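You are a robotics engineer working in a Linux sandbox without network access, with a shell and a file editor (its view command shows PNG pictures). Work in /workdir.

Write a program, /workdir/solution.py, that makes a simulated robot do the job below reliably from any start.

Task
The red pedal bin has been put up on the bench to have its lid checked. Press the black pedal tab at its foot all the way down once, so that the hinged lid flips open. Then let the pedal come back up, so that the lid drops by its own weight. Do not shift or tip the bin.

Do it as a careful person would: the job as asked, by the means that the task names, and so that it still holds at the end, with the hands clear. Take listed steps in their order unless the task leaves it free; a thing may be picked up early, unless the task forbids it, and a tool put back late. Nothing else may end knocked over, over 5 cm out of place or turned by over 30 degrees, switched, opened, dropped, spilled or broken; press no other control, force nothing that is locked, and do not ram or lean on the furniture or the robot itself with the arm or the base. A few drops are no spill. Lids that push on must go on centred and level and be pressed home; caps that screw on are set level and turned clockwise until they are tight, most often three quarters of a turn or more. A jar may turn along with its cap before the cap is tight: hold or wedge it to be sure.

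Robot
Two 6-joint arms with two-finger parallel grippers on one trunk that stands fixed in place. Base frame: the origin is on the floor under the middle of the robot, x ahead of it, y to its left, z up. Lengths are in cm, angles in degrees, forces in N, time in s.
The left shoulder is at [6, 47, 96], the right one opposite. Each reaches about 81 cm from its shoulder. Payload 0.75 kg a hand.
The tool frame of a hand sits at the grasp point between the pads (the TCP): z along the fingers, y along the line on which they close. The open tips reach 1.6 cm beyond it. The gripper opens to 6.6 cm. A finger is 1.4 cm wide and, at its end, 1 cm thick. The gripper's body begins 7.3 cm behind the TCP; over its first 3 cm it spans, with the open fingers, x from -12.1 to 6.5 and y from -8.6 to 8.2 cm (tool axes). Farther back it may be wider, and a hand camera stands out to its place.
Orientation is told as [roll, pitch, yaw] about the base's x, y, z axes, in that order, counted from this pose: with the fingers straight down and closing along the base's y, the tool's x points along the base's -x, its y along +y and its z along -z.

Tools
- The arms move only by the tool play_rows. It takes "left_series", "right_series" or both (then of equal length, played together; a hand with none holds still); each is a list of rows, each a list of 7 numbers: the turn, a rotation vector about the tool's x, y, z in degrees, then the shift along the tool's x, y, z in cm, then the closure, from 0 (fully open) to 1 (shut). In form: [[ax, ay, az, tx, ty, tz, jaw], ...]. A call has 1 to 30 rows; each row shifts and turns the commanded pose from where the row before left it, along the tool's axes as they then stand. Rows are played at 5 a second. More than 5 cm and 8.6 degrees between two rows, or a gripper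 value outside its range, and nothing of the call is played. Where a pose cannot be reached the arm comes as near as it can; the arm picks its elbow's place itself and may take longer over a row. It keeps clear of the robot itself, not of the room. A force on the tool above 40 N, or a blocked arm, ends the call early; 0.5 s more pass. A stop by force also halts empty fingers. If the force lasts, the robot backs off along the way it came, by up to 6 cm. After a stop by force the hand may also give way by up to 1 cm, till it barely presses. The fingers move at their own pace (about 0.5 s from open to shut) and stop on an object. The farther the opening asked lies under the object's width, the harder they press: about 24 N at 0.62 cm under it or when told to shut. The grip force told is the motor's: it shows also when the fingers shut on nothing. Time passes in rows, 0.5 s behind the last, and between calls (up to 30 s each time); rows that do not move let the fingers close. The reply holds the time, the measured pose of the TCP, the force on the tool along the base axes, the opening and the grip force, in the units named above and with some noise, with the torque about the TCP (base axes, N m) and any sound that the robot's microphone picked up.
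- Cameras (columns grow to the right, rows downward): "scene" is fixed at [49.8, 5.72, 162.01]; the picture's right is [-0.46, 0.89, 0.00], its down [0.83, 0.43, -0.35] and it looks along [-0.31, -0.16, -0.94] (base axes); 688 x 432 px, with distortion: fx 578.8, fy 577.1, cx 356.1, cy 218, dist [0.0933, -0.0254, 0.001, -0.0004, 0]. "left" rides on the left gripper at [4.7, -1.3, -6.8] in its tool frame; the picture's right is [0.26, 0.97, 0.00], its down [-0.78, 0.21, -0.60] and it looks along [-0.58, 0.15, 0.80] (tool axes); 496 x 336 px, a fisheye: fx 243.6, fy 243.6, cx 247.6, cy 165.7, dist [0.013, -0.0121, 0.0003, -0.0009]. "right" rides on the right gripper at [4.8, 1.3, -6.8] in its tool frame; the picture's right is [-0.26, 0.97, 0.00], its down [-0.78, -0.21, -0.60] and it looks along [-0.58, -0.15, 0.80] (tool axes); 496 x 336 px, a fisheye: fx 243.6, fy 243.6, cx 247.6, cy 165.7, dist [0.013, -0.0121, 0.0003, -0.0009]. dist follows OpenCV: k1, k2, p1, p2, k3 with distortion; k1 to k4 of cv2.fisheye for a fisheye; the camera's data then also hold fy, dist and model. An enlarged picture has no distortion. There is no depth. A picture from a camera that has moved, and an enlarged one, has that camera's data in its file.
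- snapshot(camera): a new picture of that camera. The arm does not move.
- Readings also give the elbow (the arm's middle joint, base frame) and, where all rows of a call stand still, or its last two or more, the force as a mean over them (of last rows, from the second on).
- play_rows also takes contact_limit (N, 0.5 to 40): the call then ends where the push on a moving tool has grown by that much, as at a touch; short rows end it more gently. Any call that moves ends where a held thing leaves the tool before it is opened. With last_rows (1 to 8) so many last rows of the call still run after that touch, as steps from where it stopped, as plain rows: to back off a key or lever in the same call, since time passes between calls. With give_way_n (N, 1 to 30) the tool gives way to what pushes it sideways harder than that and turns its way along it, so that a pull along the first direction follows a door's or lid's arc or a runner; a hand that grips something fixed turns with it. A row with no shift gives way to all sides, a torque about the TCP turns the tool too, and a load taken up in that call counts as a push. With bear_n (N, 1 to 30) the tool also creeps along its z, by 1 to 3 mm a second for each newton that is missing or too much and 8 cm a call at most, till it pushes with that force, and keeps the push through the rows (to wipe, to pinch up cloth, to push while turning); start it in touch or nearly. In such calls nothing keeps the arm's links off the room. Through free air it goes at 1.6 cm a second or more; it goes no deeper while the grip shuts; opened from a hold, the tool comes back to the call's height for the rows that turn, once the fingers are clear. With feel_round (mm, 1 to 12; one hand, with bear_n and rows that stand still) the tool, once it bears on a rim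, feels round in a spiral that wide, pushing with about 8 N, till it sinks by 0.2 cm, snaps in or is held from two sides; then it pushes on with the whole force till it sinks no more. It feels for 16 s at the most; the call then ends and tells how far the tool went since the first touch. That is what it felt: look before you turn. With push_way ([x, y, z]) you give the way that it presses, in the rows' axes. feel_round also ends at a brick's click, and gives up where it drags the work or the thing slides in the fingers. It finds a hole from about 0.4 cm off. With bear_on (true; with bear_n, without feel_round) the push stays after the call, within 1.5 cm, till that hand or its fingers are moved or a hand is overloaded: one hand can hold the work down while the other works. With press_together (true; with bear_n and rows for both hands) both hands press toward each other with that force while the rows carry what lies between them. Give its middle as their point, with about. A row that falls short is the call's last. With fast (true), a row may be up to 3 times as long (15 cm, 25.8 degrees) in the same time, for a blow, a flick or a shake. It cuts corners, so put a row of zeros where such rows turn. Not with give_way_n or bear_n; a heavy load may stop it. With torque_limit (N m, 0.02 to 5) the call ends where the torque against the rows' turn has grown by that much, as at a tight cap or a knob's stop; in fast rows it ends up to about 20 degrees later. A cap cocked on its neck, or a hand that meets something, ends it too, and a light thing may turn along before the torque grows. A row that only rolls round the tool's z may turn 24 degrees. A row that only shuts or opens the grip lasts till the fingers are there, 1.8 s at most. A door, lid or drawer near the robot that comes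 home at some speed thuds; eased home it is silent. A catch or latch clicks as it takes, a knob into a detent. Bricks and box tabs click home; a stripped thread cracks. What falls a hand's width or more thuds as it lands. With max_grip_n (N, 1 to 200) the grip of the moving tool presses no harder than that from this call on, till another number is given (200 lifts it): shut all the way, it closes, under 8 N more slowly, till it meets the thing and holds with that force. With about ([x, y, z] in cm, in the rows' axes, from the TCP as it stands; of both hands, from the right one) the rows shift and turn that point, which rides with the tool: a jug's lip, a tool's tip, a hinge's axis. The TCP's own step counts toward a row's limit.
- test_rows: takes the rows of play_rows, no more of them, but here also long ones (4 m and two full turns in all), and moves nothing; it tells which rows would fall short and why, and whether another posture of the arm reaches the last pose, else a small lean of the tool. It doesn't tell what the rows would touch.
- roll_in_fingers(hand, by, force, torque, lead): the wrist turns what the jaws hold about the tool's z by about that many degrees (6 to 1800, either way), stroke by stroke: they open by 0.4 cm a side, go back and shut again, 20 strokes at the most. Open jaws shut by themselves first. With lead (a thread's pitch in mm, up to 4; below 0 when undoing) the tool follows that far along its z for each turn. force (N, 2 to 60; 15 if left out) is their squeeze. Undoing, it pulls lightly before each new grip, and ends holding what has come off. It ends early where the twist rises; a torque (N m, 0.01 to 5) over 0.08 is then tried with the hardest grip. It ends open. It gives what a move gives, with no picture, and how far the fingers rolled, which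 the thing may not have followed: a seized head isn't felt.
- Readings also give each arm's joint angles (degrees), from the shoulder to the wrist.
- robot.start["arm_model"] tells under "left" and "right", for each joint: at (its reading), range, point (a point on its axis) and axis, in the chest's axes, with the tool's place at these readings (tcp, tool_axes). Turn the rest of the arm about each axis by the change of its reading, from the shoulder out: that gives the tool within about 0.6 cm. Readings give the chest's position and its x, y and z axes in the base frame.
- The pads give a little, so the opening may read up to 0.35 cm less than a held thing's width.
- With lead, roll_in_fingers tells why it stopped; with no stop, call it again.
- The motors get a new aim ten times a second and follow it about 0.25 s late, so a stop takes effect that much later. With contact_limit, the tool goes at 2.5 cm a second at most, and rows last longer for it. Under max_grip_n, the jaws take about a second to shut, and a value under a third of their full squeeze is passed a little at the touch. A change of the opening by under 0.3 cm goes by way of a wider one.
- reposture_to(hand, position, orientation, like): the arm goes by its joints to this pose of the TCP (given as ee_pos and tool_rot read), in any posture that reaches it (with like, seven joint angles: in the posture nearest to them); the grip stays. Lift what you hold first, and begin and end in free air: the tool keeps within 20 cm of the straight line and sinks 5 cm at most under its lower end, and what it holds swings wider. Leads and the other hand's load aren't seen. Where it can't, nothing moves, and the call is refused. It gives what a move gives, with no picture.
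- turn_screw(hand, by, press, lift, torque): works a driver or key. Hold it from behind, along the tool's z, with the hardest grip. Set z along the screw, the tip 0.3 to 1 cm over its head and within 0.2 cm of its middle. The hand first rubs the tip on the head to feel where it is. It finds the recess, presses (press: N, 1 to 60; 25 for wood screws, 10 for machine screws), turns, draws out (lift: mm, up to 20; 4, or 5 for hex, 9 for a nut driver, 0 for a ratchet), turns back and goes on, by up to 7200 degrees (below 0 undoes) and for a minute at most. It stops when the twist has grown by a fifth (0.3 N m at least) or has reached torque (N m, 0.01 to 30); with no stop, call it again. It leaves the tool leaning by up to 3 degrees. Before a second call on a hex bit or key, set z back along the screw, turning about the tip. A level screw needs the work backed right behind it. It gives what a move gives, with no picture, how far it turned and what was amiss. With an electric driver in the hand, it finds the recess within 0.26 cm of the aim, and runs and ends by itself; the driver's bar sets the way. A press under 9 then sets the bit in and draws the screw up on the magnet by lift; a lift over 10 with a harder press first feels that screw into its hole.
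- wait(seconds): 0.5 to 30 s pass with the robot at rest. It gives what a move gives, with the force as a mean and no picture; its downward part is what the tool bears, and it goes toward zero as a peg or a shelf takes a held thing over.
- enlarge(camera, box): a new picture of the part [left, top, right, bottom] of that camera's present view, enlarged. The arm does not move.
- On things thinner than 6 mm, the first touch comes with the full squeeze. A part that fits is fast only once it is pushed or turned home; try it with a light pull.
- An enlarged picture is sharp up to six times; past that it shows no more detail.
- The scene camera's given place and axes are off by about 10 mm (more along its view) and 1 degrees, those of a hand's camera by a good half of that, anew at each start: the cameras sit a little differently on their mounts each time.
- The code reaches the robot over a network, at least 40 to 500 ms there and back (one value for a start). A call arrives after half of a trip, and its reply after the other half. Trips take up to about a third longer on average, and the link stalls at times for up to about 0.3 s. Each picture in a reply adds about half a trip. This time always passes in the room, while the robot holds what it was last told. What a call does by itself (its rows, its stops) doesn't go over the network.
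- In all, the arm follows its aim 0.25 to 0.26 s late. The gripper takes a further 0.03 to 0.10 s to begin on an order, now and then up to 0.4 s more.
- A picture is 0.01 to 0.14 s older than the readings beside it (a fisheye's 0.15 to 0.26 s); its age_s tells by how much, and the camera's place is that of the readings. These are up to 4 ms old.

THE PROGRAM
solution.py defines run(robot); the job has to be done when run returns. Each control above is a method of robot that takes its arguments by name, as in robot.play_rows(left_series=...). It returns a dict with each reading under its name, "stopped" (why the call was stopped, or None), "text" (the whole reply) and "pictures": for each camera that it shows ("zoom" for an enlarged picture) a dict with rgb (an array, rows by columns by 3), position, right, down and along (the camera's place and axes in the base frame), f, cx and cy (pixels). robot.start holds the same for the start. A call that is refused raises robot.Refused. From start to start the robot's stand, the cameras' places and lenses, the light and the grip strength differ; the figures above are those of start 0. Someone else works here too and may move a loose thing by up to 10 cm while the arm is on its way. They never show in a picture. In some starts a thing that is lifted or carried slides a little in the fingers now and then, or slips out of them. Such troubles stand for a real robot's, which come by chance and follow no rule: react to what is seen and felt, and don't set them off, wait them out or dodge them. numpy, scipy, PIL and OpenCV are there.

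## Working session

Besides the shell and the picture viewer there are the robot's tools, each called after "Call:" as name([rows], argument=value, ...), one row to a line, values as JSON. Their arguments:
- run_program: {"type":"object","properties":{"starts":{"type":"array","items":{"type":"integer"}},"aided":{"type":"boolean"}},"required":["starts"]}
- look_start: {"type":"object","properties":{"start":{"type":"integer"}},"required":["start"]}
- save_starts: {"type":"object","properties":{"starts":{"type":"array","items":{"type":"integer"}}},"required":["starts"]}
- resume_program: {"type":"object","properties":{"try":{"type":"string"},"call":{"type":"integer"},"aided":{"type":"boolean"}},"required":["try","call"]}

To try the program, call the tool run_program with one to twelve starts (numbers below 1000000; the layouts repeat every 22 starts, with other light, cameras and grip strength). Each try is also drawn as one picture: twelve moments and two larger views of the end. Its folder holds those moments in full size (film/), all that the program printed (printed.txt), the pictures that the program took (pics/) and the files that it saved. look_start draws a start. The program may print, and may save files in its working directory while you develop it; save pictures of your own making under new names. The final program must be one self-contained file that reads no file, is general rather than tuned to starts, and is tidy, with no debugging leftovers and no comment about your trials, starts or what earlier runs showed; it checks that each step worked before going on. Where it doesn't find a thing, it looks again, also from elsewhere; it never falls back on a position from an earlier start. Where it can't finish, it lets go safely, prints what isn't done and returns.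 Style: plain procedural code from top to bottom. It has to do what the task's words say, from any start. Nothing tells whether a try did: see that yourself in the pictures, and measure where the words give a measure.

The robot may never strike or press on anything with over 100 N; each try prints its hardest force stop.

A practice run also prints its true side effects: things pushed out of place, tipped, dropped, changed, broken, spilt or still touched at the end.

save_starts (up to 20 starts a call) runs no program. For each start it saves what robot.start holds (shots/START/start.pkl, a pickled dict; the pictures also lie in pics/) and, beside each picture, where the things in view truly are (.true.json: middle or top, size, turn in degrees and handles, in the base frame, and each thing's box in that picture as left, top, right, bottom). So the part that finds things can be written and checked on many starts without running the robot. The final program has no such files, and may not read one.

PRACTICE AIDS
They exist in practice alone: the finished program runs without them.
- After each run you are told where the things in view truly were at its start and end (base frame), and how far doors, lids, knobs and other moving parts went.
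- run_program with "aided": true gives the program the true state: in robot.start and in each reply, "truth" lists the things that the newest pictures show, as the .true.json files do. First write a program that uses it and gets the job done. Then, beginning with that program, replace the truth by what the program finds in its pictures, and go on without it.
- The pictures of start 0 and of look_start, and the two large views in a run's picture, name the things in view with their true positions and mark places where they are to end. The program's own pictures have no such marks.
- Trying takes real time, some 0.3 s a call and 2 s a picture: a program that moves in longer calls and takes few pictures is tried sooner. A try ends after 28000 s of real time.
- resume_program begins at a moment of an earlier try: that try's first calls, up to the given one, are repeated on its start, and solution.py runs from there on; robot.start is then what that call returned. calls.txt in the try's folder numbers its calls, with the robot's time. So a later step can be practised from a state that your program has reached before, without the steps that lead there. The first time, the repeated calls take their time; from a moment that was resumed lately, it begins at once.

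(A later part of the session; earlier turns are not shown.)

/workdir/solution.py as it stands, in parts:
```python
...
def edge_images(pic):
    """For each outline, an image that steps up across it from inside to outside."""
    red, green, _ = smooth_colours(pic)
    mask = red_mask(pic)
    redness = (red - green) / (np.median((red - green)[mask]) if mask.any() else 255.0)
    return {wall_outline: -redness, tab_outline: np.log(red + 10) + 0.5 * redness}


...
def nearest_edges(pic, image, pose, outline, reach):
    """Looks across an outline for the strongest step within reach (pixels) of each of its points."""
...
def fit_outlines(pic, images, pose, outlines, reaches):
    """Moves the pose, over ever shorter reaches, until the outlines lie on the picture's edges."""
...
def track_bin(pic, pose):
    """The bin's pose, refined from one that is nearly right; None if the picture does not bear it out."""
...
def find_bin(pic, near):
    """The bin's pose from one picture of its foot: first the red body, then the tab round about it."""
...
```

View /workdir/pics/f.png

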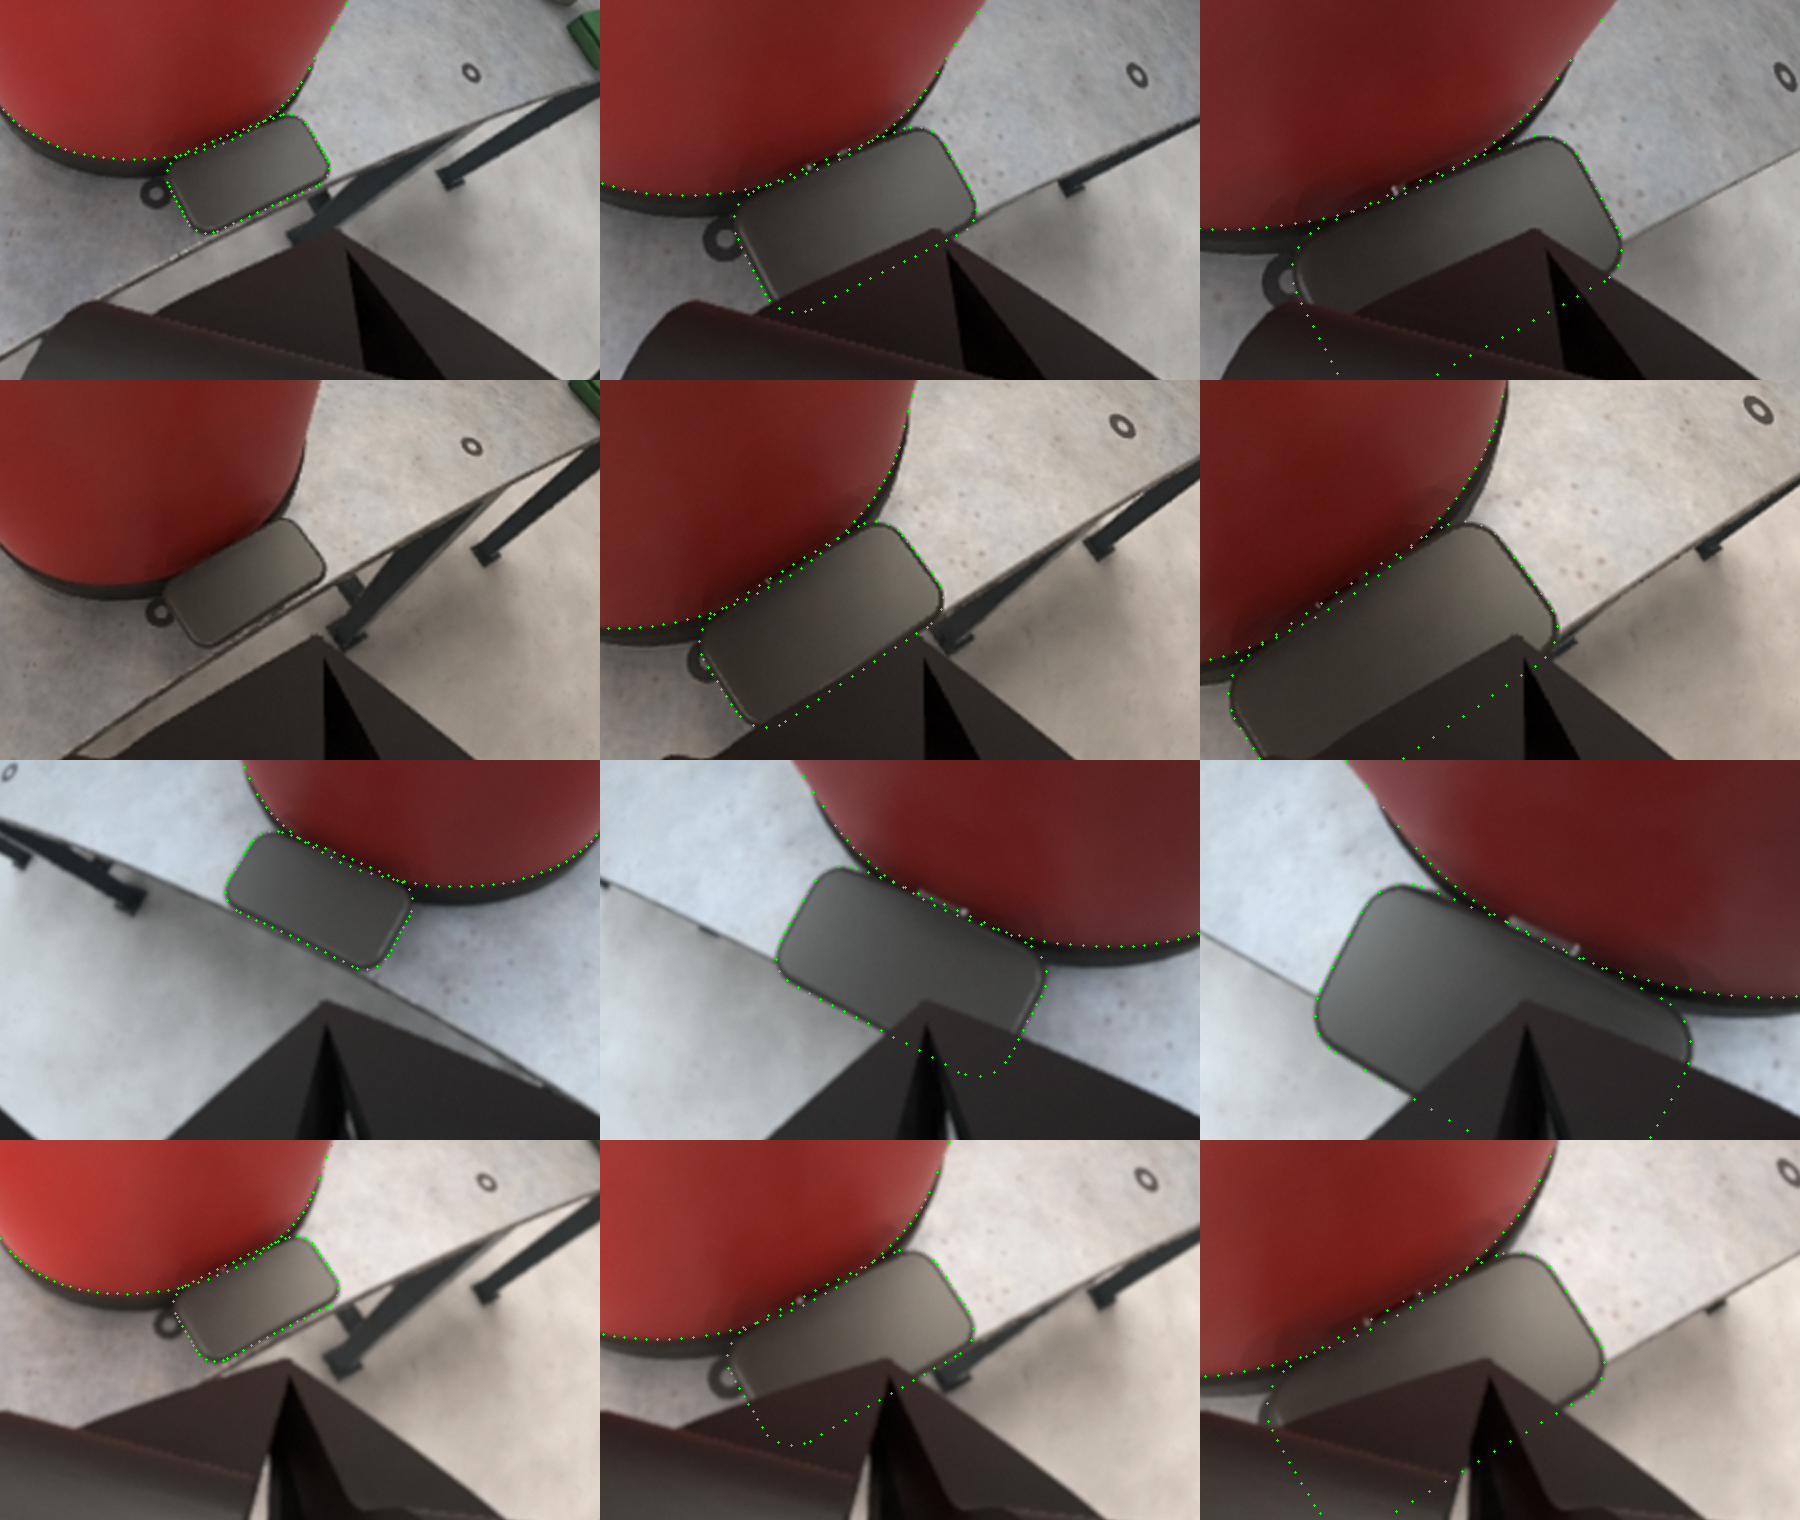

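```bash
cd /workdir; ls; cat solution.py
```

```text
cal.py
cal2.py
exp2.py
fit.py
fit2.py
fits.pkl
kin.py
lst.py
mont.py
mont2.py
pics
runs
shots
solution.py
start0
t1.py
t2.py
t3.py
t4.py
vis.py
"""Press the red bin's pedal all the way down once, then let it up so that the lid drops shut.

The nearer hand presses with its shut fingertips, guided by its own camera.
The other hand stands off to the side and watches the lid.
Lengths are in cm, angles in degrees, forces in N.
"""
import cv2
import numpy as np
from scipy.ndimage import map_coordinates
from scipy.optimize import least_squares
from scipy.spatial.transform import Rotation

# The bin's shape. Its frame lies on its axis, level with the top of the pedal tab, which points along -x.
# A pose of the bin is [x, y, z, yaw, pitch, roll]; pitch and roll take up the camera's own error.
RADIUS = 12.35
WALL_FOOT, LID_TOP = -1.8, 32.0
TAB_OUT, TAB_HALF, TAB_CORNER, TAB_THICK = 15.2, np.array([2.5, 4.7]), 1.3, 0.6
TAB_TRAVEL = 2.9
PRESS_SPOT = np.array([-TAB_OUT - 0.6, 0.0, 0.0])
LID_OPEN_RISE, LID_SHUT_RISE = 16.0, 0.8

# The robot. The shut fingertips end in an edge: the camera sees one end of it, the other end presses.
SIDE = {"left": 1, "right": -1}
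TIP_SEEN, TIP_PRESSING = np.array([0.7, 0.0, 1.7]), np.array([-0.7, 0.0, 1.7])
PRESS_TILT = 36.0        # keeps the gripper's body off both the bin's wall and the bench
SPREAD = 0.33            # the soft arm gives outward by this much for each cm that it gives upward
PRESS_STEP, STALL = 0.5, 0.1
MOST_FORCE, MOST_GIVE = 32.0, 6.0
UP = np.array([0.0, 0.0, 1.0])


# ---------------------------------------------------------------- pictures

def camera_axes(pic):
    return np.array([pic["right"], pic["down"], pic["along"]], float)


def fisheye_gain(pic, angle):
    return np.polyval([*pic["dist"][::-1], 1.0], angle ** 2)


def project(pic, points):
    """Pixels of base-frame points in a hand camera's picture."""
    seen = (points - pic["position"]) @ camera_axes(pic).T
    off_axis = np.linalg.norm(seen[..., :2], axis=-1, keepdims=True) + 1e-9
    angle = np.arctan2(off_axis, seen[..., 2:])
    flat = seen[..., :2] / off_axis * angle * fisheye_gain(pic, angle)
    return flat * [pic["f"], pic["fy"]] + [pic["cx"], pic["cy"]]


def pixel_rays(pic, pixels):
    """Base-frame directions in which these pixels look."""
    flat = (pixels - [pic["cx"], pic["cy"]]) / [pic["f"], pic["fy"]]
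    if pic["model"] == "fisheye":
        radius = np.linalg.norm(flat, axis=1, keepdims=True) + 1e-9
        angle = radius
        for _ in range(5):
            angle = radius / fisheye_gain(pic, angle)
        rays = np.c_[flat / radius * np.sin(angle), np.cos(angle)]
    else:
        flat = cv2.undistortPoints(flat[:, None], np.eye(3), np.array(pic["dist"], float))[:, 0]
        rays = np.c_[flat, np.ones(len(flat))]
    return rays @ camera_axes(pic)


def smooth_colours(pic):
    return cv2.GaussianBlur(pic["rgb"].astype(np.float32), (0, 0), 0.8).transpose(2, 0, 1)


def red_mask(pic):
    red, green, blue = smooth_colours(pic)
    return red - np.maximum(green, blue) - abs(green - blue) > 0.33 * (red + 15)


def sample(image, pixels):
    return map_coordinates(image, [pixels[..., 1], pixels[..., 0]], order=1, cval=np.nan)


def level_rays(pic, pixels):
    """Pixel rays, scaled to advance by one cm over the ground."""
    rays = pixel_rays(pic, pixels)
    return rays / np.linalg.norm(rays[:, :2], axis=1, keepdims=True)


def pass_axis(pic, rays, place):
    """How far level rays run until they pass the upright line at place, and by how much they miss it."""
    dx, dy = place[0] - pic["position"][0], place[1] - pic["position"][1]
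    return rays[:, 0] * dx + rays[:, 1] * dy, abs(rays[:, 0] * dy - rays[:, 1] * dx)


def find_body(pics, middle, reach, spacing):
    """Place of the upright cylinder within reach of middle that best covers the red pixels, or None."""
    xs, ys, zs = (m + np.arange(-r, r + 0.1, spacing) for m, r in zip(middle, reach))
    score, red_count = np.zeros((len(xs), len(ys), len(zs))), 0
    for pic in pics:
        rows, cols = np.mgrid[4:pic["rgb"].shape[0]:8, 4:pic["rgb"].shape[1]:8].reshape(2, -1)
        rays = level_rays(pic, np.c_[cols, rows].astype(float))
        brightness = pic["rgb"].max(axis=2)
        red = red_mask(pic)[rows, cols]
        maybe_robot = brightness[rows, cols] < 0.45 * np.percentile(brightness, 90)
        vote = np.where(red, 1.0, np.where(maybe_robot, -0.1, -1.0))
        red_count += red.sum()
        for i, j in np.ndindex(len(xs), len(ys)):
            run, miss = pass_axis(pic, rays, (xs[i], ys[j]))
            hit = (miss < RADIUS) & (run > 0)
            half = np.sqrt(RADIUS ** 2 - miss[hit] ** 2)
            heights = pic["position"][2] + rays[hit, 2] * (run[hit] + [[-1], [1]] * half)
            covered = (heights.max(0) > zs[:, None] + WALL_FOOT) & (heights.min(0) < zs[:, None] + LID_TOP)
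            score[i, j] += covered @ vote[hit]
    if score.max() < max(40, 0.5 * red_count):
        return None
    i, j, k = np.unravel_index(score.argmax(), score.shape)
    return np.array([xs[i], ys[j], zs[k]])


def bin_turn(pose):
    return Rotation.from_euler("zyx", pose[3:], degrees=True)


def on_bin(pose, points):
    return bin_turn(pose).apply(points) + pose[:3]


def tab_outline(eye):
    """Points and outward normals of the tab's outline as seen from eye, all in the bin's frame."""
    around = np.radians(np.arange(11.25, 360, 22.5))
    normals = [np.c_[np.cos(around), np.sin(around)]]
    points = [np.sign(normals[0]) * (TAB_HALF - TAB_CORNER)]
    for normal, count in (([1, 0], 14), ([-1, 0], 14), ([0, 1], 8), ([0, -1], 8)):
        normals.append(np.tile(normal, (count, 1)))
        points.append((normal + np.outer(np.linspace(-1, 1, count), normal[::-1])) * (TAB_HALF - TAB_CORNER))
    normals = np.vstack(normals)
    points = np.vstack(points) + TAB_CORNER * normals - [TAB_OUT, 0]
    faces_eye = ((eye[:2] - points) * normals).sum(axis=1) > 0
    return np.c_[points, -TAB_THICK * faces_eye], np.c_[normals, np.zeros(len(normals))]


def wall_outline(eye):
    """The same for the red wall: its lower border and both of its sides."""
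    half_seen = np.arccos(min(1.0, RADIUS / np.linalg.norm(eye[:2])))
    around = np.arctan2(eye[1], eye[0]) + half_seen * np.r_[np.linspace(-0.95, 0.95, 40), [-1] * 12, [1] * 12]
    heights = WALL_FOOT + np.r_[np.zeros(40), np.tile(np.linspace(1, 14, 12), 2)]
    normals = np.c_[np.cos(around), np.sin(around), np.zeros(len(around))]
    return RADIUS * normals + np.outer(heights, UP), normals


def edge_images(pic):
    """For each outline, an image that steps up across it from inside to outside."""
    red, green, _ = smooth_colours(pic)
    mask = red_mask(pic)
    redness = (red - green) / (np.median((red - green)[mask]) if mask.any() else 255.0)
    return {wall_outline: -redness, tab_outline: np.log(red + 10) + 0.5 * redness}


def outline_pixels(pic, pose, outline):
    """An outline's points in the bin's frame, their pixels, and the outward directions in the picture."""
    points, normals = outline(bin_turn(pose).inv().apply(pic["position"] - pose[:3]))
    pixels = project(pic, on_bin(pose, points))
    outward = project(pic, on_bin(pose, points + 0.01 * normals)) - pixels
    return points, pixels, outward / np.linalg.norm(outward, axis=1, keepdims=True)


def nearest_edges(pic, image, pose, outline, reach):
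    """Looks across an outline for the strongest step within reach (pixels) of each of its points."""
    points, pixels, outward = outline_pixels(pic, pose, outline)
    offsets = np.arange(-reach, reach + 0.1, 0.25)
    probes = pixels[:, None] + outward[:, None] * offsets[:, None]
    steps = np.nan_to_num(sample(image, probes + outward[:, None]) - sample(image, probes - outward[:, None]))
    best = offsets[steps.argmax(axis=1)]
    found = (steps.max(axis=1) > 0.1) & (abs(best) < reach)
    return points[found], (pixels + outward * best[:, None])[found], outward[found], found & (abs(best) <= 1.5)


def fit_outlines(pic, images, pose, outlines, reaches):
    """Moves the pose, over ever shorter reaches, until the outlines lie on the picture's edges."""
    for reach in reaches:
        matches = [nearest_edges(pic, images[outline], pose, outline, reach)[:3] for outline in outlines]
        points, edges, outward = (np.vstack(part) for part in zip(*matches))
        if len(points) < 10:
            break

        def misfit(trial, start=pose):
            across = ((project(pic, on_bin(trial, points)) - edges) * outward).sum(axis=1)
            return np.r_[across, 0.1 * (trial - start), 0.3 * trial[4:]]

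        pose = least_squares(misfit, pose, loss="soft_l1", f_scale=reach / 8).x
    return pose


def track_bin(pic, pose):
    """The bin's pose, refined from one that is nearly right; None if the picture does not bear it out."""
    images = edge_images(pic)
    pose = fit_outlines(pic, images, pose, (wall_outline, tab_outline), (8, 5, 3, 3))
    on_edge = [nearest_edges(pic, image, pose, outline, 4)[3].mean() for outline, image in images.items()]
    print("DBG support", np.round(on_edge, 2), np.round(pose, 2))
    return pose if min(on_edge) > 0.35 and abs(pose[4:]).max() < 12 else None


def find_bin(pic, near):
    """The bin's pose from one picture of its foot: first the red body, then the tab round about it."""
    place = find_body([pic], near, (14, 14, 7), 1.0)
    if place is None:
        return None
    images = edge_images(pic)
    pose = fit_outlines(pic, images, np.r_[place, 0, 0, 0], (wall_outline,), (20, 12, 8, 5, 3))
    trials = [np.r_[pose[:3], yaw, pose[4:]] for yaw in np.arange(-90, 90.1, 1.5)]
    contrasts = []
    for trial in trials:
        _, pixels, outward = outline_pixels(pic, trial, tab_outline)
        step = sample(images[tab_outline], pixels + 4 * outward) - sample(images[tab_outline], pixels - 4 * outward)
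        contrasts.append(np.clip(np.nan_to_num(step), 0, 0.4).mean())
    return track_bin(pic, trials[np.argmax(contrasts)])


def find_fingertip(pics, tcp, axes):
    """Where the pressing fingertip is in the last picture, for which the tool read tcp and axes.

    The fingers are what stays dark in all pictures of that hand; their point shows how the camera sits.
    """
    pic = pics[-1]
    expected = tcp + axes @ TIP_SEEN
    pixel, behind = project(pic, np.array([expected, expected - 1.5 * axes[:, 2] - 0.7 * axes[:, 0]]))
    corner = np.round(pixel).astype(int) - 45
    brightest = np.max([smooth_colours(p)[1] for p in pics], axis=0)
    window = brightest[corner[1]:corner[1] + 100, corner[0]:corner[0] + 90]
    finger, ground = np.percentile(window[60:], 30), np.percentile(window[:30], 30)
    dark = cv2.morphologyEx(np.uint8(window < (finger + ground) / 2), cv2.MORPH_OPEN, np.ones((4, 4), np.uint8))
    labels = cv2.connectedComponents(dark)[1]
    rows, cols = np.nonzero(labels == np.bincount(labels[-10:].ravel(), dark[-10:].ravel()).argmax())
    fingers = np.c_[cols, rows] + corner
    point = fingers[np.argsort(fingers @ (pixel - behind))[-8:]].mean(axis=0)
    print("DBG tip", np.round(point - pixel, 1), round(finger), round(ground))
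    seen = expected
    if ground > 1.3 * finger and np.linalg.norm(point - pixel) < 40:
        seen = pic["position"] + pixel_rays(pic, point[None])[0] * np.linalg.norm(expected - pic["position"])
    return seen + axes @ (TIP_PRESSING - TIP_SEEN)


def silhouette(pic, place):
    """The red pixels of the bin and its lid, seen from the side, and the height that they reach."""
    mask = cv2.morphologyEx(np.uint8(red_mask(pic)), cv2.MORPH_OPEN, np.ones((3, 3), np.uint8)) > 0
    rows, cols = np.nonzero(mask)
    rays = level_rays(pic, np.c_[cols, rows].astype(float))
    run, miss = pass_axis(pic, rays, place)
    mask[rows, cols] = near = (miss < RADIUS + 7) & (run > 0)
    heights = np.sort(pic["position"][2] + rays[near, 2] * run[near])
    return mask, heights[-40] if len(heights) > 1000 else np.nan


# ---------------------------------------------------------------- arms

def tool_axes(heading, tilt, roll=0.0):
    """Fingers that lean from straight down toward heading by tilt, rolled about their own line."""
    return Rotation.from_euler("ZYZ", [heading, -tilt, roll], degrees=True).as_matrix() @ np.diag([-1.0, 1.0, -1.0])


def read_arm(arm, reply):
    """Notes where the arm has got to; it may lie well off the pose that it is told, its aim."""
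    arm["tcp"] = np.array(reply[arm["name"] + "_ee_pos"], float)
    turn = Rotation.from_euler("xyz", reply[arm["name"] + "_tool_rot"], degrees=True)
    arm["axes"] = turn.as_matrix() @ tool_axes(0, 0)
    arm["push"] = reply[arm["name"] + "_force"][2]


def start_arm(robot, name):
    shoulder = np.add(robot.start["arm_model"][name]["point"][1], robot.start["chest position"])
    arm = {"name": name, "side": SIDE[name], "shoulder": shoulder, "jaw": 0.0}
    read_arm(arm, robot.start)
    arm["aim"], arm["aim_axes"] = arm["tcp"], arm["axes"]
    return arm


def move(robot, arm, aim, axes, row_length=2.5):
    """Takes the arm's aim to this pose in a straight line. False if the arm was stopped on the way."""
    aim = np.array(aim, float)
    shift = aim - arm["aim"]
    turn = Rotation.from_matrix(arm["aim_axes"].T @ axes).as_rotvec(degrees=True)
    count = int(np.ceil(max(1, np.linalg.norm(shift) / row_length, np.linalg.norm(turn) / 8)))
    rows = []
    for k in range(count):
        now = arm["aim_axes"] @ Rotation.from_rotvec(turn * k / count, degrees=True).as_matrix()
        rows.append(np.r_[turn / count, now.T @ shift / count, arm["jaw"]].tolist())
    for first in range(0, count, 30):
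        reply = robot.play_rows(**{arm["name"] + "_series": rows[first:first + 30]})
        read_arm(arm, reply)
        print("DBG", arm["name"], reply["clock"], np.round(arm["tcp"], 2), np.round(arm["tcp"] - aim, 2), reply[arm["name"] + "_force"], reply["stopped"], "THUD" * ("thud" in reply["text"]))
        if reply["stopped"]:
            arm["aim"], arm["aim_axes"] = arm["tcp"], arm["axes"]
            return False
    arm["aim"], arm["aim_axes"] = aim, axes
    return True


def look(robot, camera):
    return robot.snapshot(camera=camera)["pictures"][camera]


def bearing(origin, target):
    return np.degrees(np.arctan2(target[1] - origin[1], target[0] - origin[0]))


def watch(robot, arm, place):
    """Posts the hand off to its side, its camera looking between the open fingers at place."""
    post = [28, 33 * arm["side"], 112]
    return move(robot, arm, post, tool_axes(bearing(post, place) - 6 * arm["side"], 45))


def turn_over(robot, arm):
    """Shuts the fingers and rolls the hand half a turn, close to the robot.

    Its camera then looks down on the fingertips, and its bulky side is away from the bin.
    """
    arm["jaw"] = 1.0
    spot = [25, 16 * arm["side"], 108]
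    return all(move(robot, arm, spot, tool_axes(0, tilt, -roll * arm["side"]))
               for tilt, roll in ((0, 0), (0, 90), (25, 180)))


def stance(arm, pose, back, up, tilt=PRESS_TILT, aside=0.0):
    """Tool pose with the fingertip this far before, above and beside the spot to press.

    The hand faces the bin, turned toward the arm's own line the more the farther it has to reach.
    """
    spot = on_bin(pose, PRESS_SPOT)
    share = np.clip((np.linalg.norm(spot - arm["shoulder"]) - 62) / 8, 0.3, 1.0)
    heading = pose[3] + share * (bearing(arm["shoulder"], spot) - pose[3])
    axes = tool_axes(heading, tilt, 180)
    offset = Rotation.from_euler("z", heading, degrees=True).apply([-back, aside, up])
    return spot + offset - axes @ TIP_PRESSING, axes


# ---------------------------------------------------------------- the job

def survey(pics):
    """Rough place of the bin anywhere before the robot, or None."""
    return find_body(pics, (65, 0, 88), (26, 44, 16), 2.0)


def search(robot, arms):
    """Looks for the bin from the start, then with both hands from the sides, in several directions."""
    place = survey(robot.start["pictures"].values())
    for y in (0, 30, -30):
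        if place is not None:
            break
        for arm in arms:
            move(robot, arm, [25, 28 * arm["side"], 110], arm["aim_axes"])
            watch(robot, arm, (65, y))
        place = survey([look(robot, camera) for camera in ("scene", "left", "right")])
    return place


def approach(robot, hand, place, aside):
    """Brings the fingertip just above the tab, looking before each leg.

    Returns the bin's pose and the TCP's height at which the tab should be met, or None if the tab is lost.
    """
    pics = [look(robot, hand["name"])]
    pose = np.r_[place, 0, 0, 0]
    for back, up, tilt, offset in ((12, 16, 48, aside), (4.5, 7, PRESS_TILT, 0)):
        if not move(robot, hand, *stance(hand, pose, back, up, tilt, offset)):
            return None
        pics.append(look(robot, hand["name"]))
        earlier, pose = pose, find_bin(pics[-1], pose[:3])
        if pose is None:
            return None
    if np.linalg.norm(on_bin(pose, PRESS_SPOT) - on_bin(earlier, PRESS_SPOT)) > 4:
        return None
    for _ in range(4):
        way = on_bin(pose, PRESS_SPOT) - find_fingertip(pics, hand["tcp"], hand["axes"])
        along, across, down = bin_turn(pose).inv().apply(way)
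        print("DBG way", round(along, 2), round(across, 2), round(down, 2))
        if abs(along) < 0.4 and abs(across) < 1.0:
            return pose, hand["tcp"][2] + down
        shift = Rotation.from_euler("z", pose[3], degrees=True).apply([along, across, min(0, down + 3.5)])
        if not move(robot, hand, hand["aim"] + shift, hand["aim_axes"], 1.0):
            return None
        pics.append(look(robot, hand["name"]))
        pose = track_bin(pics[-1], pose)
        if pose is None:
            return None
    return None


def stroke(robot, hand, hover, rise, row_length):
    """One step up or down below the hover, drawing the aim in as the arm gives, so as not to drag the bin."""
    outward = (hover["tcp"] - hand["shoulder"]) * [1, 1, 0]
    give = (hand["tcp"] - hand["aim"])[2] - (hover["tcp"] - hover["aim"])[2]
    aim = hover["aim"] - SPREAD * give * outward / np.linalg.norm(outward)
    aim[2] = hand["aim"][2] + rise
    return move(robot, hand, aim, hand["aim_axes"], row_length)


def press(robot, hand, hover, tab_height, lid_rise):
    """Goes down step by step until the hand stalls with the lid wide open: "down", else "stuck" or "missed"."""
    lowest = tab_height - 3.0
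    for _ in range(40):
        height = hand["tcp"][2]
        if not stroke(robot, hand, hover, -PRESS_STEP, 0.3):
            break
        if height - hand["tcp"][2] < STALL and height < tab_height + 2.5:
            lowest = tab_height - TAB_TRAVEL - 3.0
            rise = lid_rise()
            print("DBG rise", round(rise, 2))
            if rise > LID_OPEN_RISE:
                return "down"
        if hand["tcp"][2] < lowest:
            return "missed"
        if hand["push"] > MOST_FORCE or (hand["tcp"] - hand["aim"])[2] > MOST_GIVE:
            break
    return "stuck"


def release(robot, hand, hover):
    """Lets the pedal up gently, until the fingertip is off it."""
    clear = hand["tcp"][2] + TAB_TRAVEL + 1.0
    for _ in range(30):
        if hand["tcp"][2] > clear:
            break
        stroke(robot, hand, hover, PRESS_STEP, 0.12)


def withdraw(robot, hand):
    """Draws the hand back along its fingers and up, clear of the bin."""
    move(robot, hand, hand["aim"] - 6 * hand["aim_axes"][:, 2], hand["aim_axes"], 1.0)
    move(robot, hand, [28, 12 * hand["side"], 108], tool_axes(0, 25, 180))


def run(robot):
    left, right = start_arm(robot, "left"), start_arm(robot, "right")
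    place = search(robot, (left, right))
    print("DBG place", place)
    if place is None:
        print("Not done: the red bin was not found; the pedal is not pressed.")
        return

    hand, watcher = (left, right) if place[1] > 0 else (right, left)
    if not (move(robot, watcher, [25, 28 * watcher["side"], 110], watcher["aim_axes"])
            and watch(robot, watcher, place) and turn_over(robot, hand)):
        print("Not done: an arm was stopped on its way; the pedal is not pressed.")
        return

    outcome = "missed"
    for aside in (0, 0, 4, -4, 0):
        place = survey([look(robot, "scene"), look(robot, watcher["name"])])
        print("DBG place", place)
        if place is None:
            continue
        watch(robot, watcher, place)
        found = approach(robot, hand, place, aside)
        if found is not None:
            pose, tab_height = found
            before, shut_height = silhouette(look(robot, watcher["name"]), pose)

            def lid_rise():
                return silhouette(look(robot, watcher["name"]), pose)[1] - shut_height

            if np.isfinite(shut_height):
                hover = dict(hand)
                outcome = press(robot, hand, hover, tab_height, lid_rise)
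                print("DBG", outcome, tab_height)
                if outcome != "missed":
                    release(robot, hand, hover)
        withdraw(robot, hand)
        if outcome != "missed":
            break
    if outcome != "down":
        print("Not done: the pedal " + ("did not go all the way down." if outcome == "stuck" else "was not reached."))
        return

    for _ in range(3):
        after, height = silhouette(look(robot, watcher["name"]), pose)
        if abs(height - shut_height) < LID_SHUT_RISE:
            break
        robot.wait(seconds=2)
    else:
        print("Not done: the pedal was pressed and let go, but the lid is not seen shut.")
        return
    print("DBG end", height - shut_height, (after ^ before).sum() / before.sum())
    if (after ^ before).sum() > 0.1 * before.sum():
        print("The lid opened and dropped shut, but the bin seems to have shifted.")
        return
    print("Done: the pedal went all the way down once, the lid opened and has dropped shut.")
```

```bash
cd /workdir; cat t4.py; cat vis.py; cat mont2.py; ls runs
```

```text
import solution as S,glob,json,numpy as np,cv2,time,pickle
from vis import load
from PIL import Image
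np.set_printoptions(precision=2,suppress=True,linewidth=200)
def draw(p,q):
    im=cv2.resize(p['rgb'],None,fx=2,fy=2,interpolation=cv2.INTER_CUBIC)
    if q is not None:
      for o in (S.wall_outline,S.tab_outline):
        for u,v in S.outline_pixels(p,q,o)[1]: cv2.circle(im,(int(round(2*u+.5)),int(round(2*v+.5))),1,(0,255,0),-1)
    return im
if __name__=='__main__':
  ims=[]
  for s in [0,2,3,4,5,6,7,8,9,10,11,12]:
    f=sorted(x for x in glob.glob(f'runs/005_start{s}/pics/*.png') if '000_' not in x and 'scene' not in x)
    T={t['name']:t for t in json.load(open(f'shots/{s}/pics/000_scene.true.json'))['things']}
    c=np.array(T['rag bin']['centre'])
    for k in (0,2,3):
        p=load(f[k]);print(s,k,c[:2],end=' ');q=S.find_bin(p,np.array([c[0]+1.3,c[1]-2.2,85]))
        if s in(2,5,6,8): ims.append(draw(p,q)[:380,200:800])
    a,h0=S.silhouette(load(f[1]),c);b,h1=S.silhouette(load(f[4]),c)
    print('   lid',round(h0,1),round(h1-h0,1), end=' ')
    if len(f)>6:
        b,h2=S.silhouette(load(f[6]),c);print(round(h2-h0,2),(a^b).sum()/a.sum(),end='')
    print(' survey',S.survey([load(f[1]),load(f'runs/005_start{s}/pics/000_scene.png')])-[c[0],c[1],86.4],S.survey([load(f'runs/005_start{s}/pics/000_{k}.png') for k in('scene','left','right')])-[c[0],c[1],86.4])
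  Image.fromarray(np.vstack([np.hstack(ims[k:k+3]) for k in range(0,12,3)])).save('pics/f.png')
import numpy as np,cv2,json,pickle,glob
from PIL import Image
def load(f):
    p={k:(np.array(v) if isinstance(v,list) else v) for k,v in json.load(open(f[:-4]+'.json')).items()}
    p['rgb']=np.array(Image.open(f).convert('RGB'));return p
def project(p,X):
    c=(np.asarray(X,float)-p['position'])@np.array([p['right'],p['down'],p['along']]).T
    k=p['dist']
    if p['model']=='fisheye':
        r=np.hypot(c[...,0],c[...,1])+1e-9;t=np.arctan2(r,c[...,2])
        s=t*(1+k[0]*t**2+k[1]*t**4+k[2]*t**6+k[3]*t**8)/r
        x,y=c[...,0]*s,c[...,1]*s
    else:
        a,b=c[...,0]/c[...,2],c[...,1]/c[...,2];q=a*a+b*b
        s=1+k[0]*q+k[1]*q*q+k[4]*q**3
        x=a*s+2*k[2]*a*b+k[3]*(q+2*a*a);y=b*s+k[2]*(q+2*b*b)+2*k[3]*a*b
    return np.stack([p['f']*x+p['cx'],p['fy']*y+p['cy']],-1)
import glob,numpy as np,cv2,sys
from PIL import Image
def mont(files,out,cols):
    ims=[]
    for f in files:
        im=np.array(Image.open(f).convert('RGB'));cv2.putText(im,f.split('/')[1][4:]+' '+f.split('/')[-1][:-4],(5,20),0,0.6,(0,255,255),2);ims.append(im)
    while len(ims)%cols: ims.append(ims[0]*0)
    Image.fromarray(np.vstack([np.hstack(ims[k:k+cols]) for k in range(0,len(ims),cols)])).save(out)
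if __name__=='__main__':
  fs=[]
  for s in [0,2,4,5,6]:
    f=sorted(x for x in glob.glob(f'runs/005_start{s}/pics/*.png') if '000_' not in x and 'scene' not in x)
    fs+= [f[0],f[2],f[3],f[5]]
  mont(fs,'pics/v.png',4)
  fs=[]
  for s in [0,2,4,5,6,8]:
    f=sorted(x for x in glob.glob(f'runs/005_start{s}/pics/*.png') if '000_' not in x and 'scene' not in x)
    fs+= [f[1],f[4]]
  mont(fs,'pics/o.png',4)
002_start1
004_start1
005_start0
005_start10
005_start11
005_start12
005_start2
005_start3
005_start4
005_start5
005_start6
005_start7
005_start8
005_start9
```

```bash
cd /workdir; python - <<'E'
s=open('solution.py').read()
old=s[s.index('def track_bin(pic, pose):'):s.index('def find_bin(pic, near):')]
new='''def track_bin(pic, guesses):
    """The bin's pose, refined from the best of these guesses; None if the picture bears none of them out."""
    images = edge_images(pic)
    poses = [fit_outlines(pic, images, guess, (wall_outline, tab_outline), (8, 5, 3, 3)) for guess in guesses]
    on_edge = np.array([[nearest_edges(pic, image, pose, outline, 4)[3].mean() for outline, image in images.items()]
                        for pose in poses])
    best = on_edge.sum(axis=1).argmax()
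    print("DBG support", np.round(on_edge[best], 2), np.round(poses[best], 2))
    return poses[best] if on_edge[best].min() > 0.3 and abs(poses[best][4:]).max() < 12 else None


'''
s=s.replace(old,new)
s=s.replace("    return track_bin(pic, trials[np.argmax(contrasts)])","    return track_bin(pic, [trials[np.argmax(contrasts)] + [0, 0, 0, turn, 0, 0] for turn in (0, -4, 4, -8, 8)])")
s=s.replace("pose = track_bin(pics[-1], pose)","pose = track_bin(pics[-1], [pose])")
open('solution.py','w').write(s)
E
time python t4.py
```

```text
0 0 [58. -5.] DBG support [0.61 0.9 ] [58.86 -5.4  86.8   0.79 -1.5   0.64]
0 2 [58. -5.] DBG support [0.69 0.72] [58.7  -5.45 86.27  0.31 -0.06 -0.54]
0 3 [58. -5.] DBG support [0.64 0.57] [58.64 -5.44 86.44  0.22 -0.66 -0.46]
   lid 118.4 18.6 -0.04 0.02394822006472492 survey [ 1.  -1.  -2.4] [ 1.  -1.  -2.4]
2 0 [63.  0.] DBG support [0.8 0.8] [64.04 -0.07 85.9  -3.19 -1.43  5.65]
2 2 [63.  0.] DBG support [0.73 0.6 ] [63.5  -1.17 85.82 -3.86 -1.35  5.62]
2 3 [63.  0.] DBG support [0.67 0.45] [63.25 -1.63 85.99 -3.99 -1.96  5.73]
   lid 118.1 17.8  survey [ 0.   0.  -2.4] [ 2.   0.  -4.4]
3 0 [58. -5.] DBG support [0.72 0.92] [59.66 -4.34 86.49  2.1  -1.34 -0.91]
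3 2 [58. -5.] DBG support [0.72 0.65] [58.88 -3.79 85.78  2.45 -0.69 -1.16]
3 3 [58. -5.] DBG support [0.67 0.53] [58.73 -3.66 85.71  2.47 -1.13 -1.52]
   lid 122.6 18.7 -0.09 0.03395386232914837 survey [-1.   1.   1.6] [ 1.   1.  -2.4]
4 0 [63. -5.] DBG support [0.67 0.85] [63.14 -5.29 86.15  1.08 -0.09 -1.27]
4 2 [63. -5.] DBG support [0.7  0.67] [63.16 -5.15 86.06  1.15  0.06 -1.43]
4 3 [63. -5.] DBG support [0.62 0.65] [63.19 -5.03 86.08  1.15 -0.19 -1.35]
   lid 119.1 18.4 -0.15 0.024784259578874698 survey [ 0.   1.  -0.4] [ 2.   1.  -2.4]
5 0 [63.  0.] DBG support [0.84 0.85] [62.73  2.16 83.82  0.97  4.9   0.43]
5 2 [63.  0.] DBG support [0.72 0.62] [63.59  2.33 83.99  2.08  4.39  0.46]
5 3 [63.  0.] DBG support [0.58 0.53] [63.94  2.43 84.39  2.48  3.38  0.47]
   lid 123.1 17.9  survey [ 0.  -2.   1.6] [ 0.   0.  -2.4]
6 0 [58. -5.] DBG support [0.67 0.75] [58.9  -4.36 88.85  2.79 -2.19 -1.6 ]
6 2 [58. -5.] DBG support [0.69 0.7 ] [58.08 -3.77 88.46  3.52 -2.49 -0.62]
6 3 [58. -5.] DBG support [0.64 0.55] [57.66 -3.55 88.36  3.49 -2.78 -0.92]
   lid 119.4 19.2 -0.04 0.034449598370856434 survey [ 3.  -1.  -2.4] [ 1.  -1.   1.6]
7 0 [63. -5.] DBG support [0.8 0.8] [63.42 -3.95 85.96  2.37 -0.36 -0.01]
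7 2 [63. -5.] DBG support [0.73 0.72] [63.28 -3.92 85.91  2.38 -0.58  0.  ]
7 3 [63. -5.] DBG support [0.69 0.58] [63.2  -3.88 85.93  2.2  -1.07 -0.36]
   lid 118.8 18.4 -0.03 0.03486042473620943 survey [ 0.  -1.  -2.4] [ 0.   1.  -2.4]
8 0 [63.  0.] DBG support [0.77 0.8 ] [64.6  -0.13 86.05 -1.17  0.61 -0.11]
8 2 [63.  0.] DBG support [0.72 0.5 ] [64.28 -0.17 85.41 -0.94  0.99 -0.  ]
8 3 [63.  0.] DBG support [0.59 0.5 ] [64.17 -0.18 85.57 -0.93  0.76  0.13]
   lid 119.7 18.2 0.01 0.03812855787476281 survey [ 0.   0.  -0.4] [ 2.   0.  -2.4]
9 0 [58. -5.] DBG support [0.67 0.87] [57.94 -3.5  88.24  2.86 -1.03  0.95]
9 2 [58. -5.] DBG support [0.7  0.55] [57.88 -4.06 87.45  2.51  0.48  0.15]
9 3 [58. -5.] DBG support [0.64 0.42] [57.83 -4.22 87.43  2.54  0.17  0.5 ]
   lid 116.8 18.6 -0.01 0.021486123545210387 survey [ 1.   1.  -2.4] [-1.   1.   3.6]
10 0 [63. -5.] DBG support [0.66 0.93] [63.36 -2.86 87.43  2.92 -3.85  0.76]
10 2 [63. -5.] DBG support [0.7  0.77] [62.91 -2.85 86.38  3.06 -1.29 -1.88]
10 3 [63. -5.] DBG support [0.72 0.63] [62.78 -2.81 86.31  3.05 -1.54 -1.66]
   lid 120.9 18.8 -0.02 0.029947916666666668 survey [ 2.  -1.  -0.4] [ 4.  -1.  -4.4]
11 0 [63.  0.] DBG support [0.64 0.75] [64.2   1.38 86.85  0.49 -2.01  0.11]
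11 2 [63.  0.] DBG support [0.72 0.6 ] [64.08  1.04 86.38  0.26 -1.38  0.93]
11 3 [63.  0.] DBG support [0.66 0.65] [63.96  0.85 86.09  0.2  -0.85  1.68]
   lid 121.8 18.3 -0.02 0.021972829297105728 survey [ 0.   0.  -0.4] [ 2.   0.  -4.4]
12 0 [63. -5.] DBG support [0.77 0.9 ] [63.12 -4.51 85.83  1.26  1.59  0.48]
12 2 [63. -5.] DBG support [0.72 0.67] [63.48 -4.94 85.94  0.52  0.71  0.56]
12 3 [63. -5.] DBG support [0.61 0.53] [63.6  -5.18 85.86  0.2   0.81  0.91]
   lid 121.0 19.1 0.02 0.038382635166435045 survey [ 2.  -1.  -0.4] [ 2.  -1.  -0.4]
real	0m33.567s
user	0m33.255s
sys	0m0.476s
```

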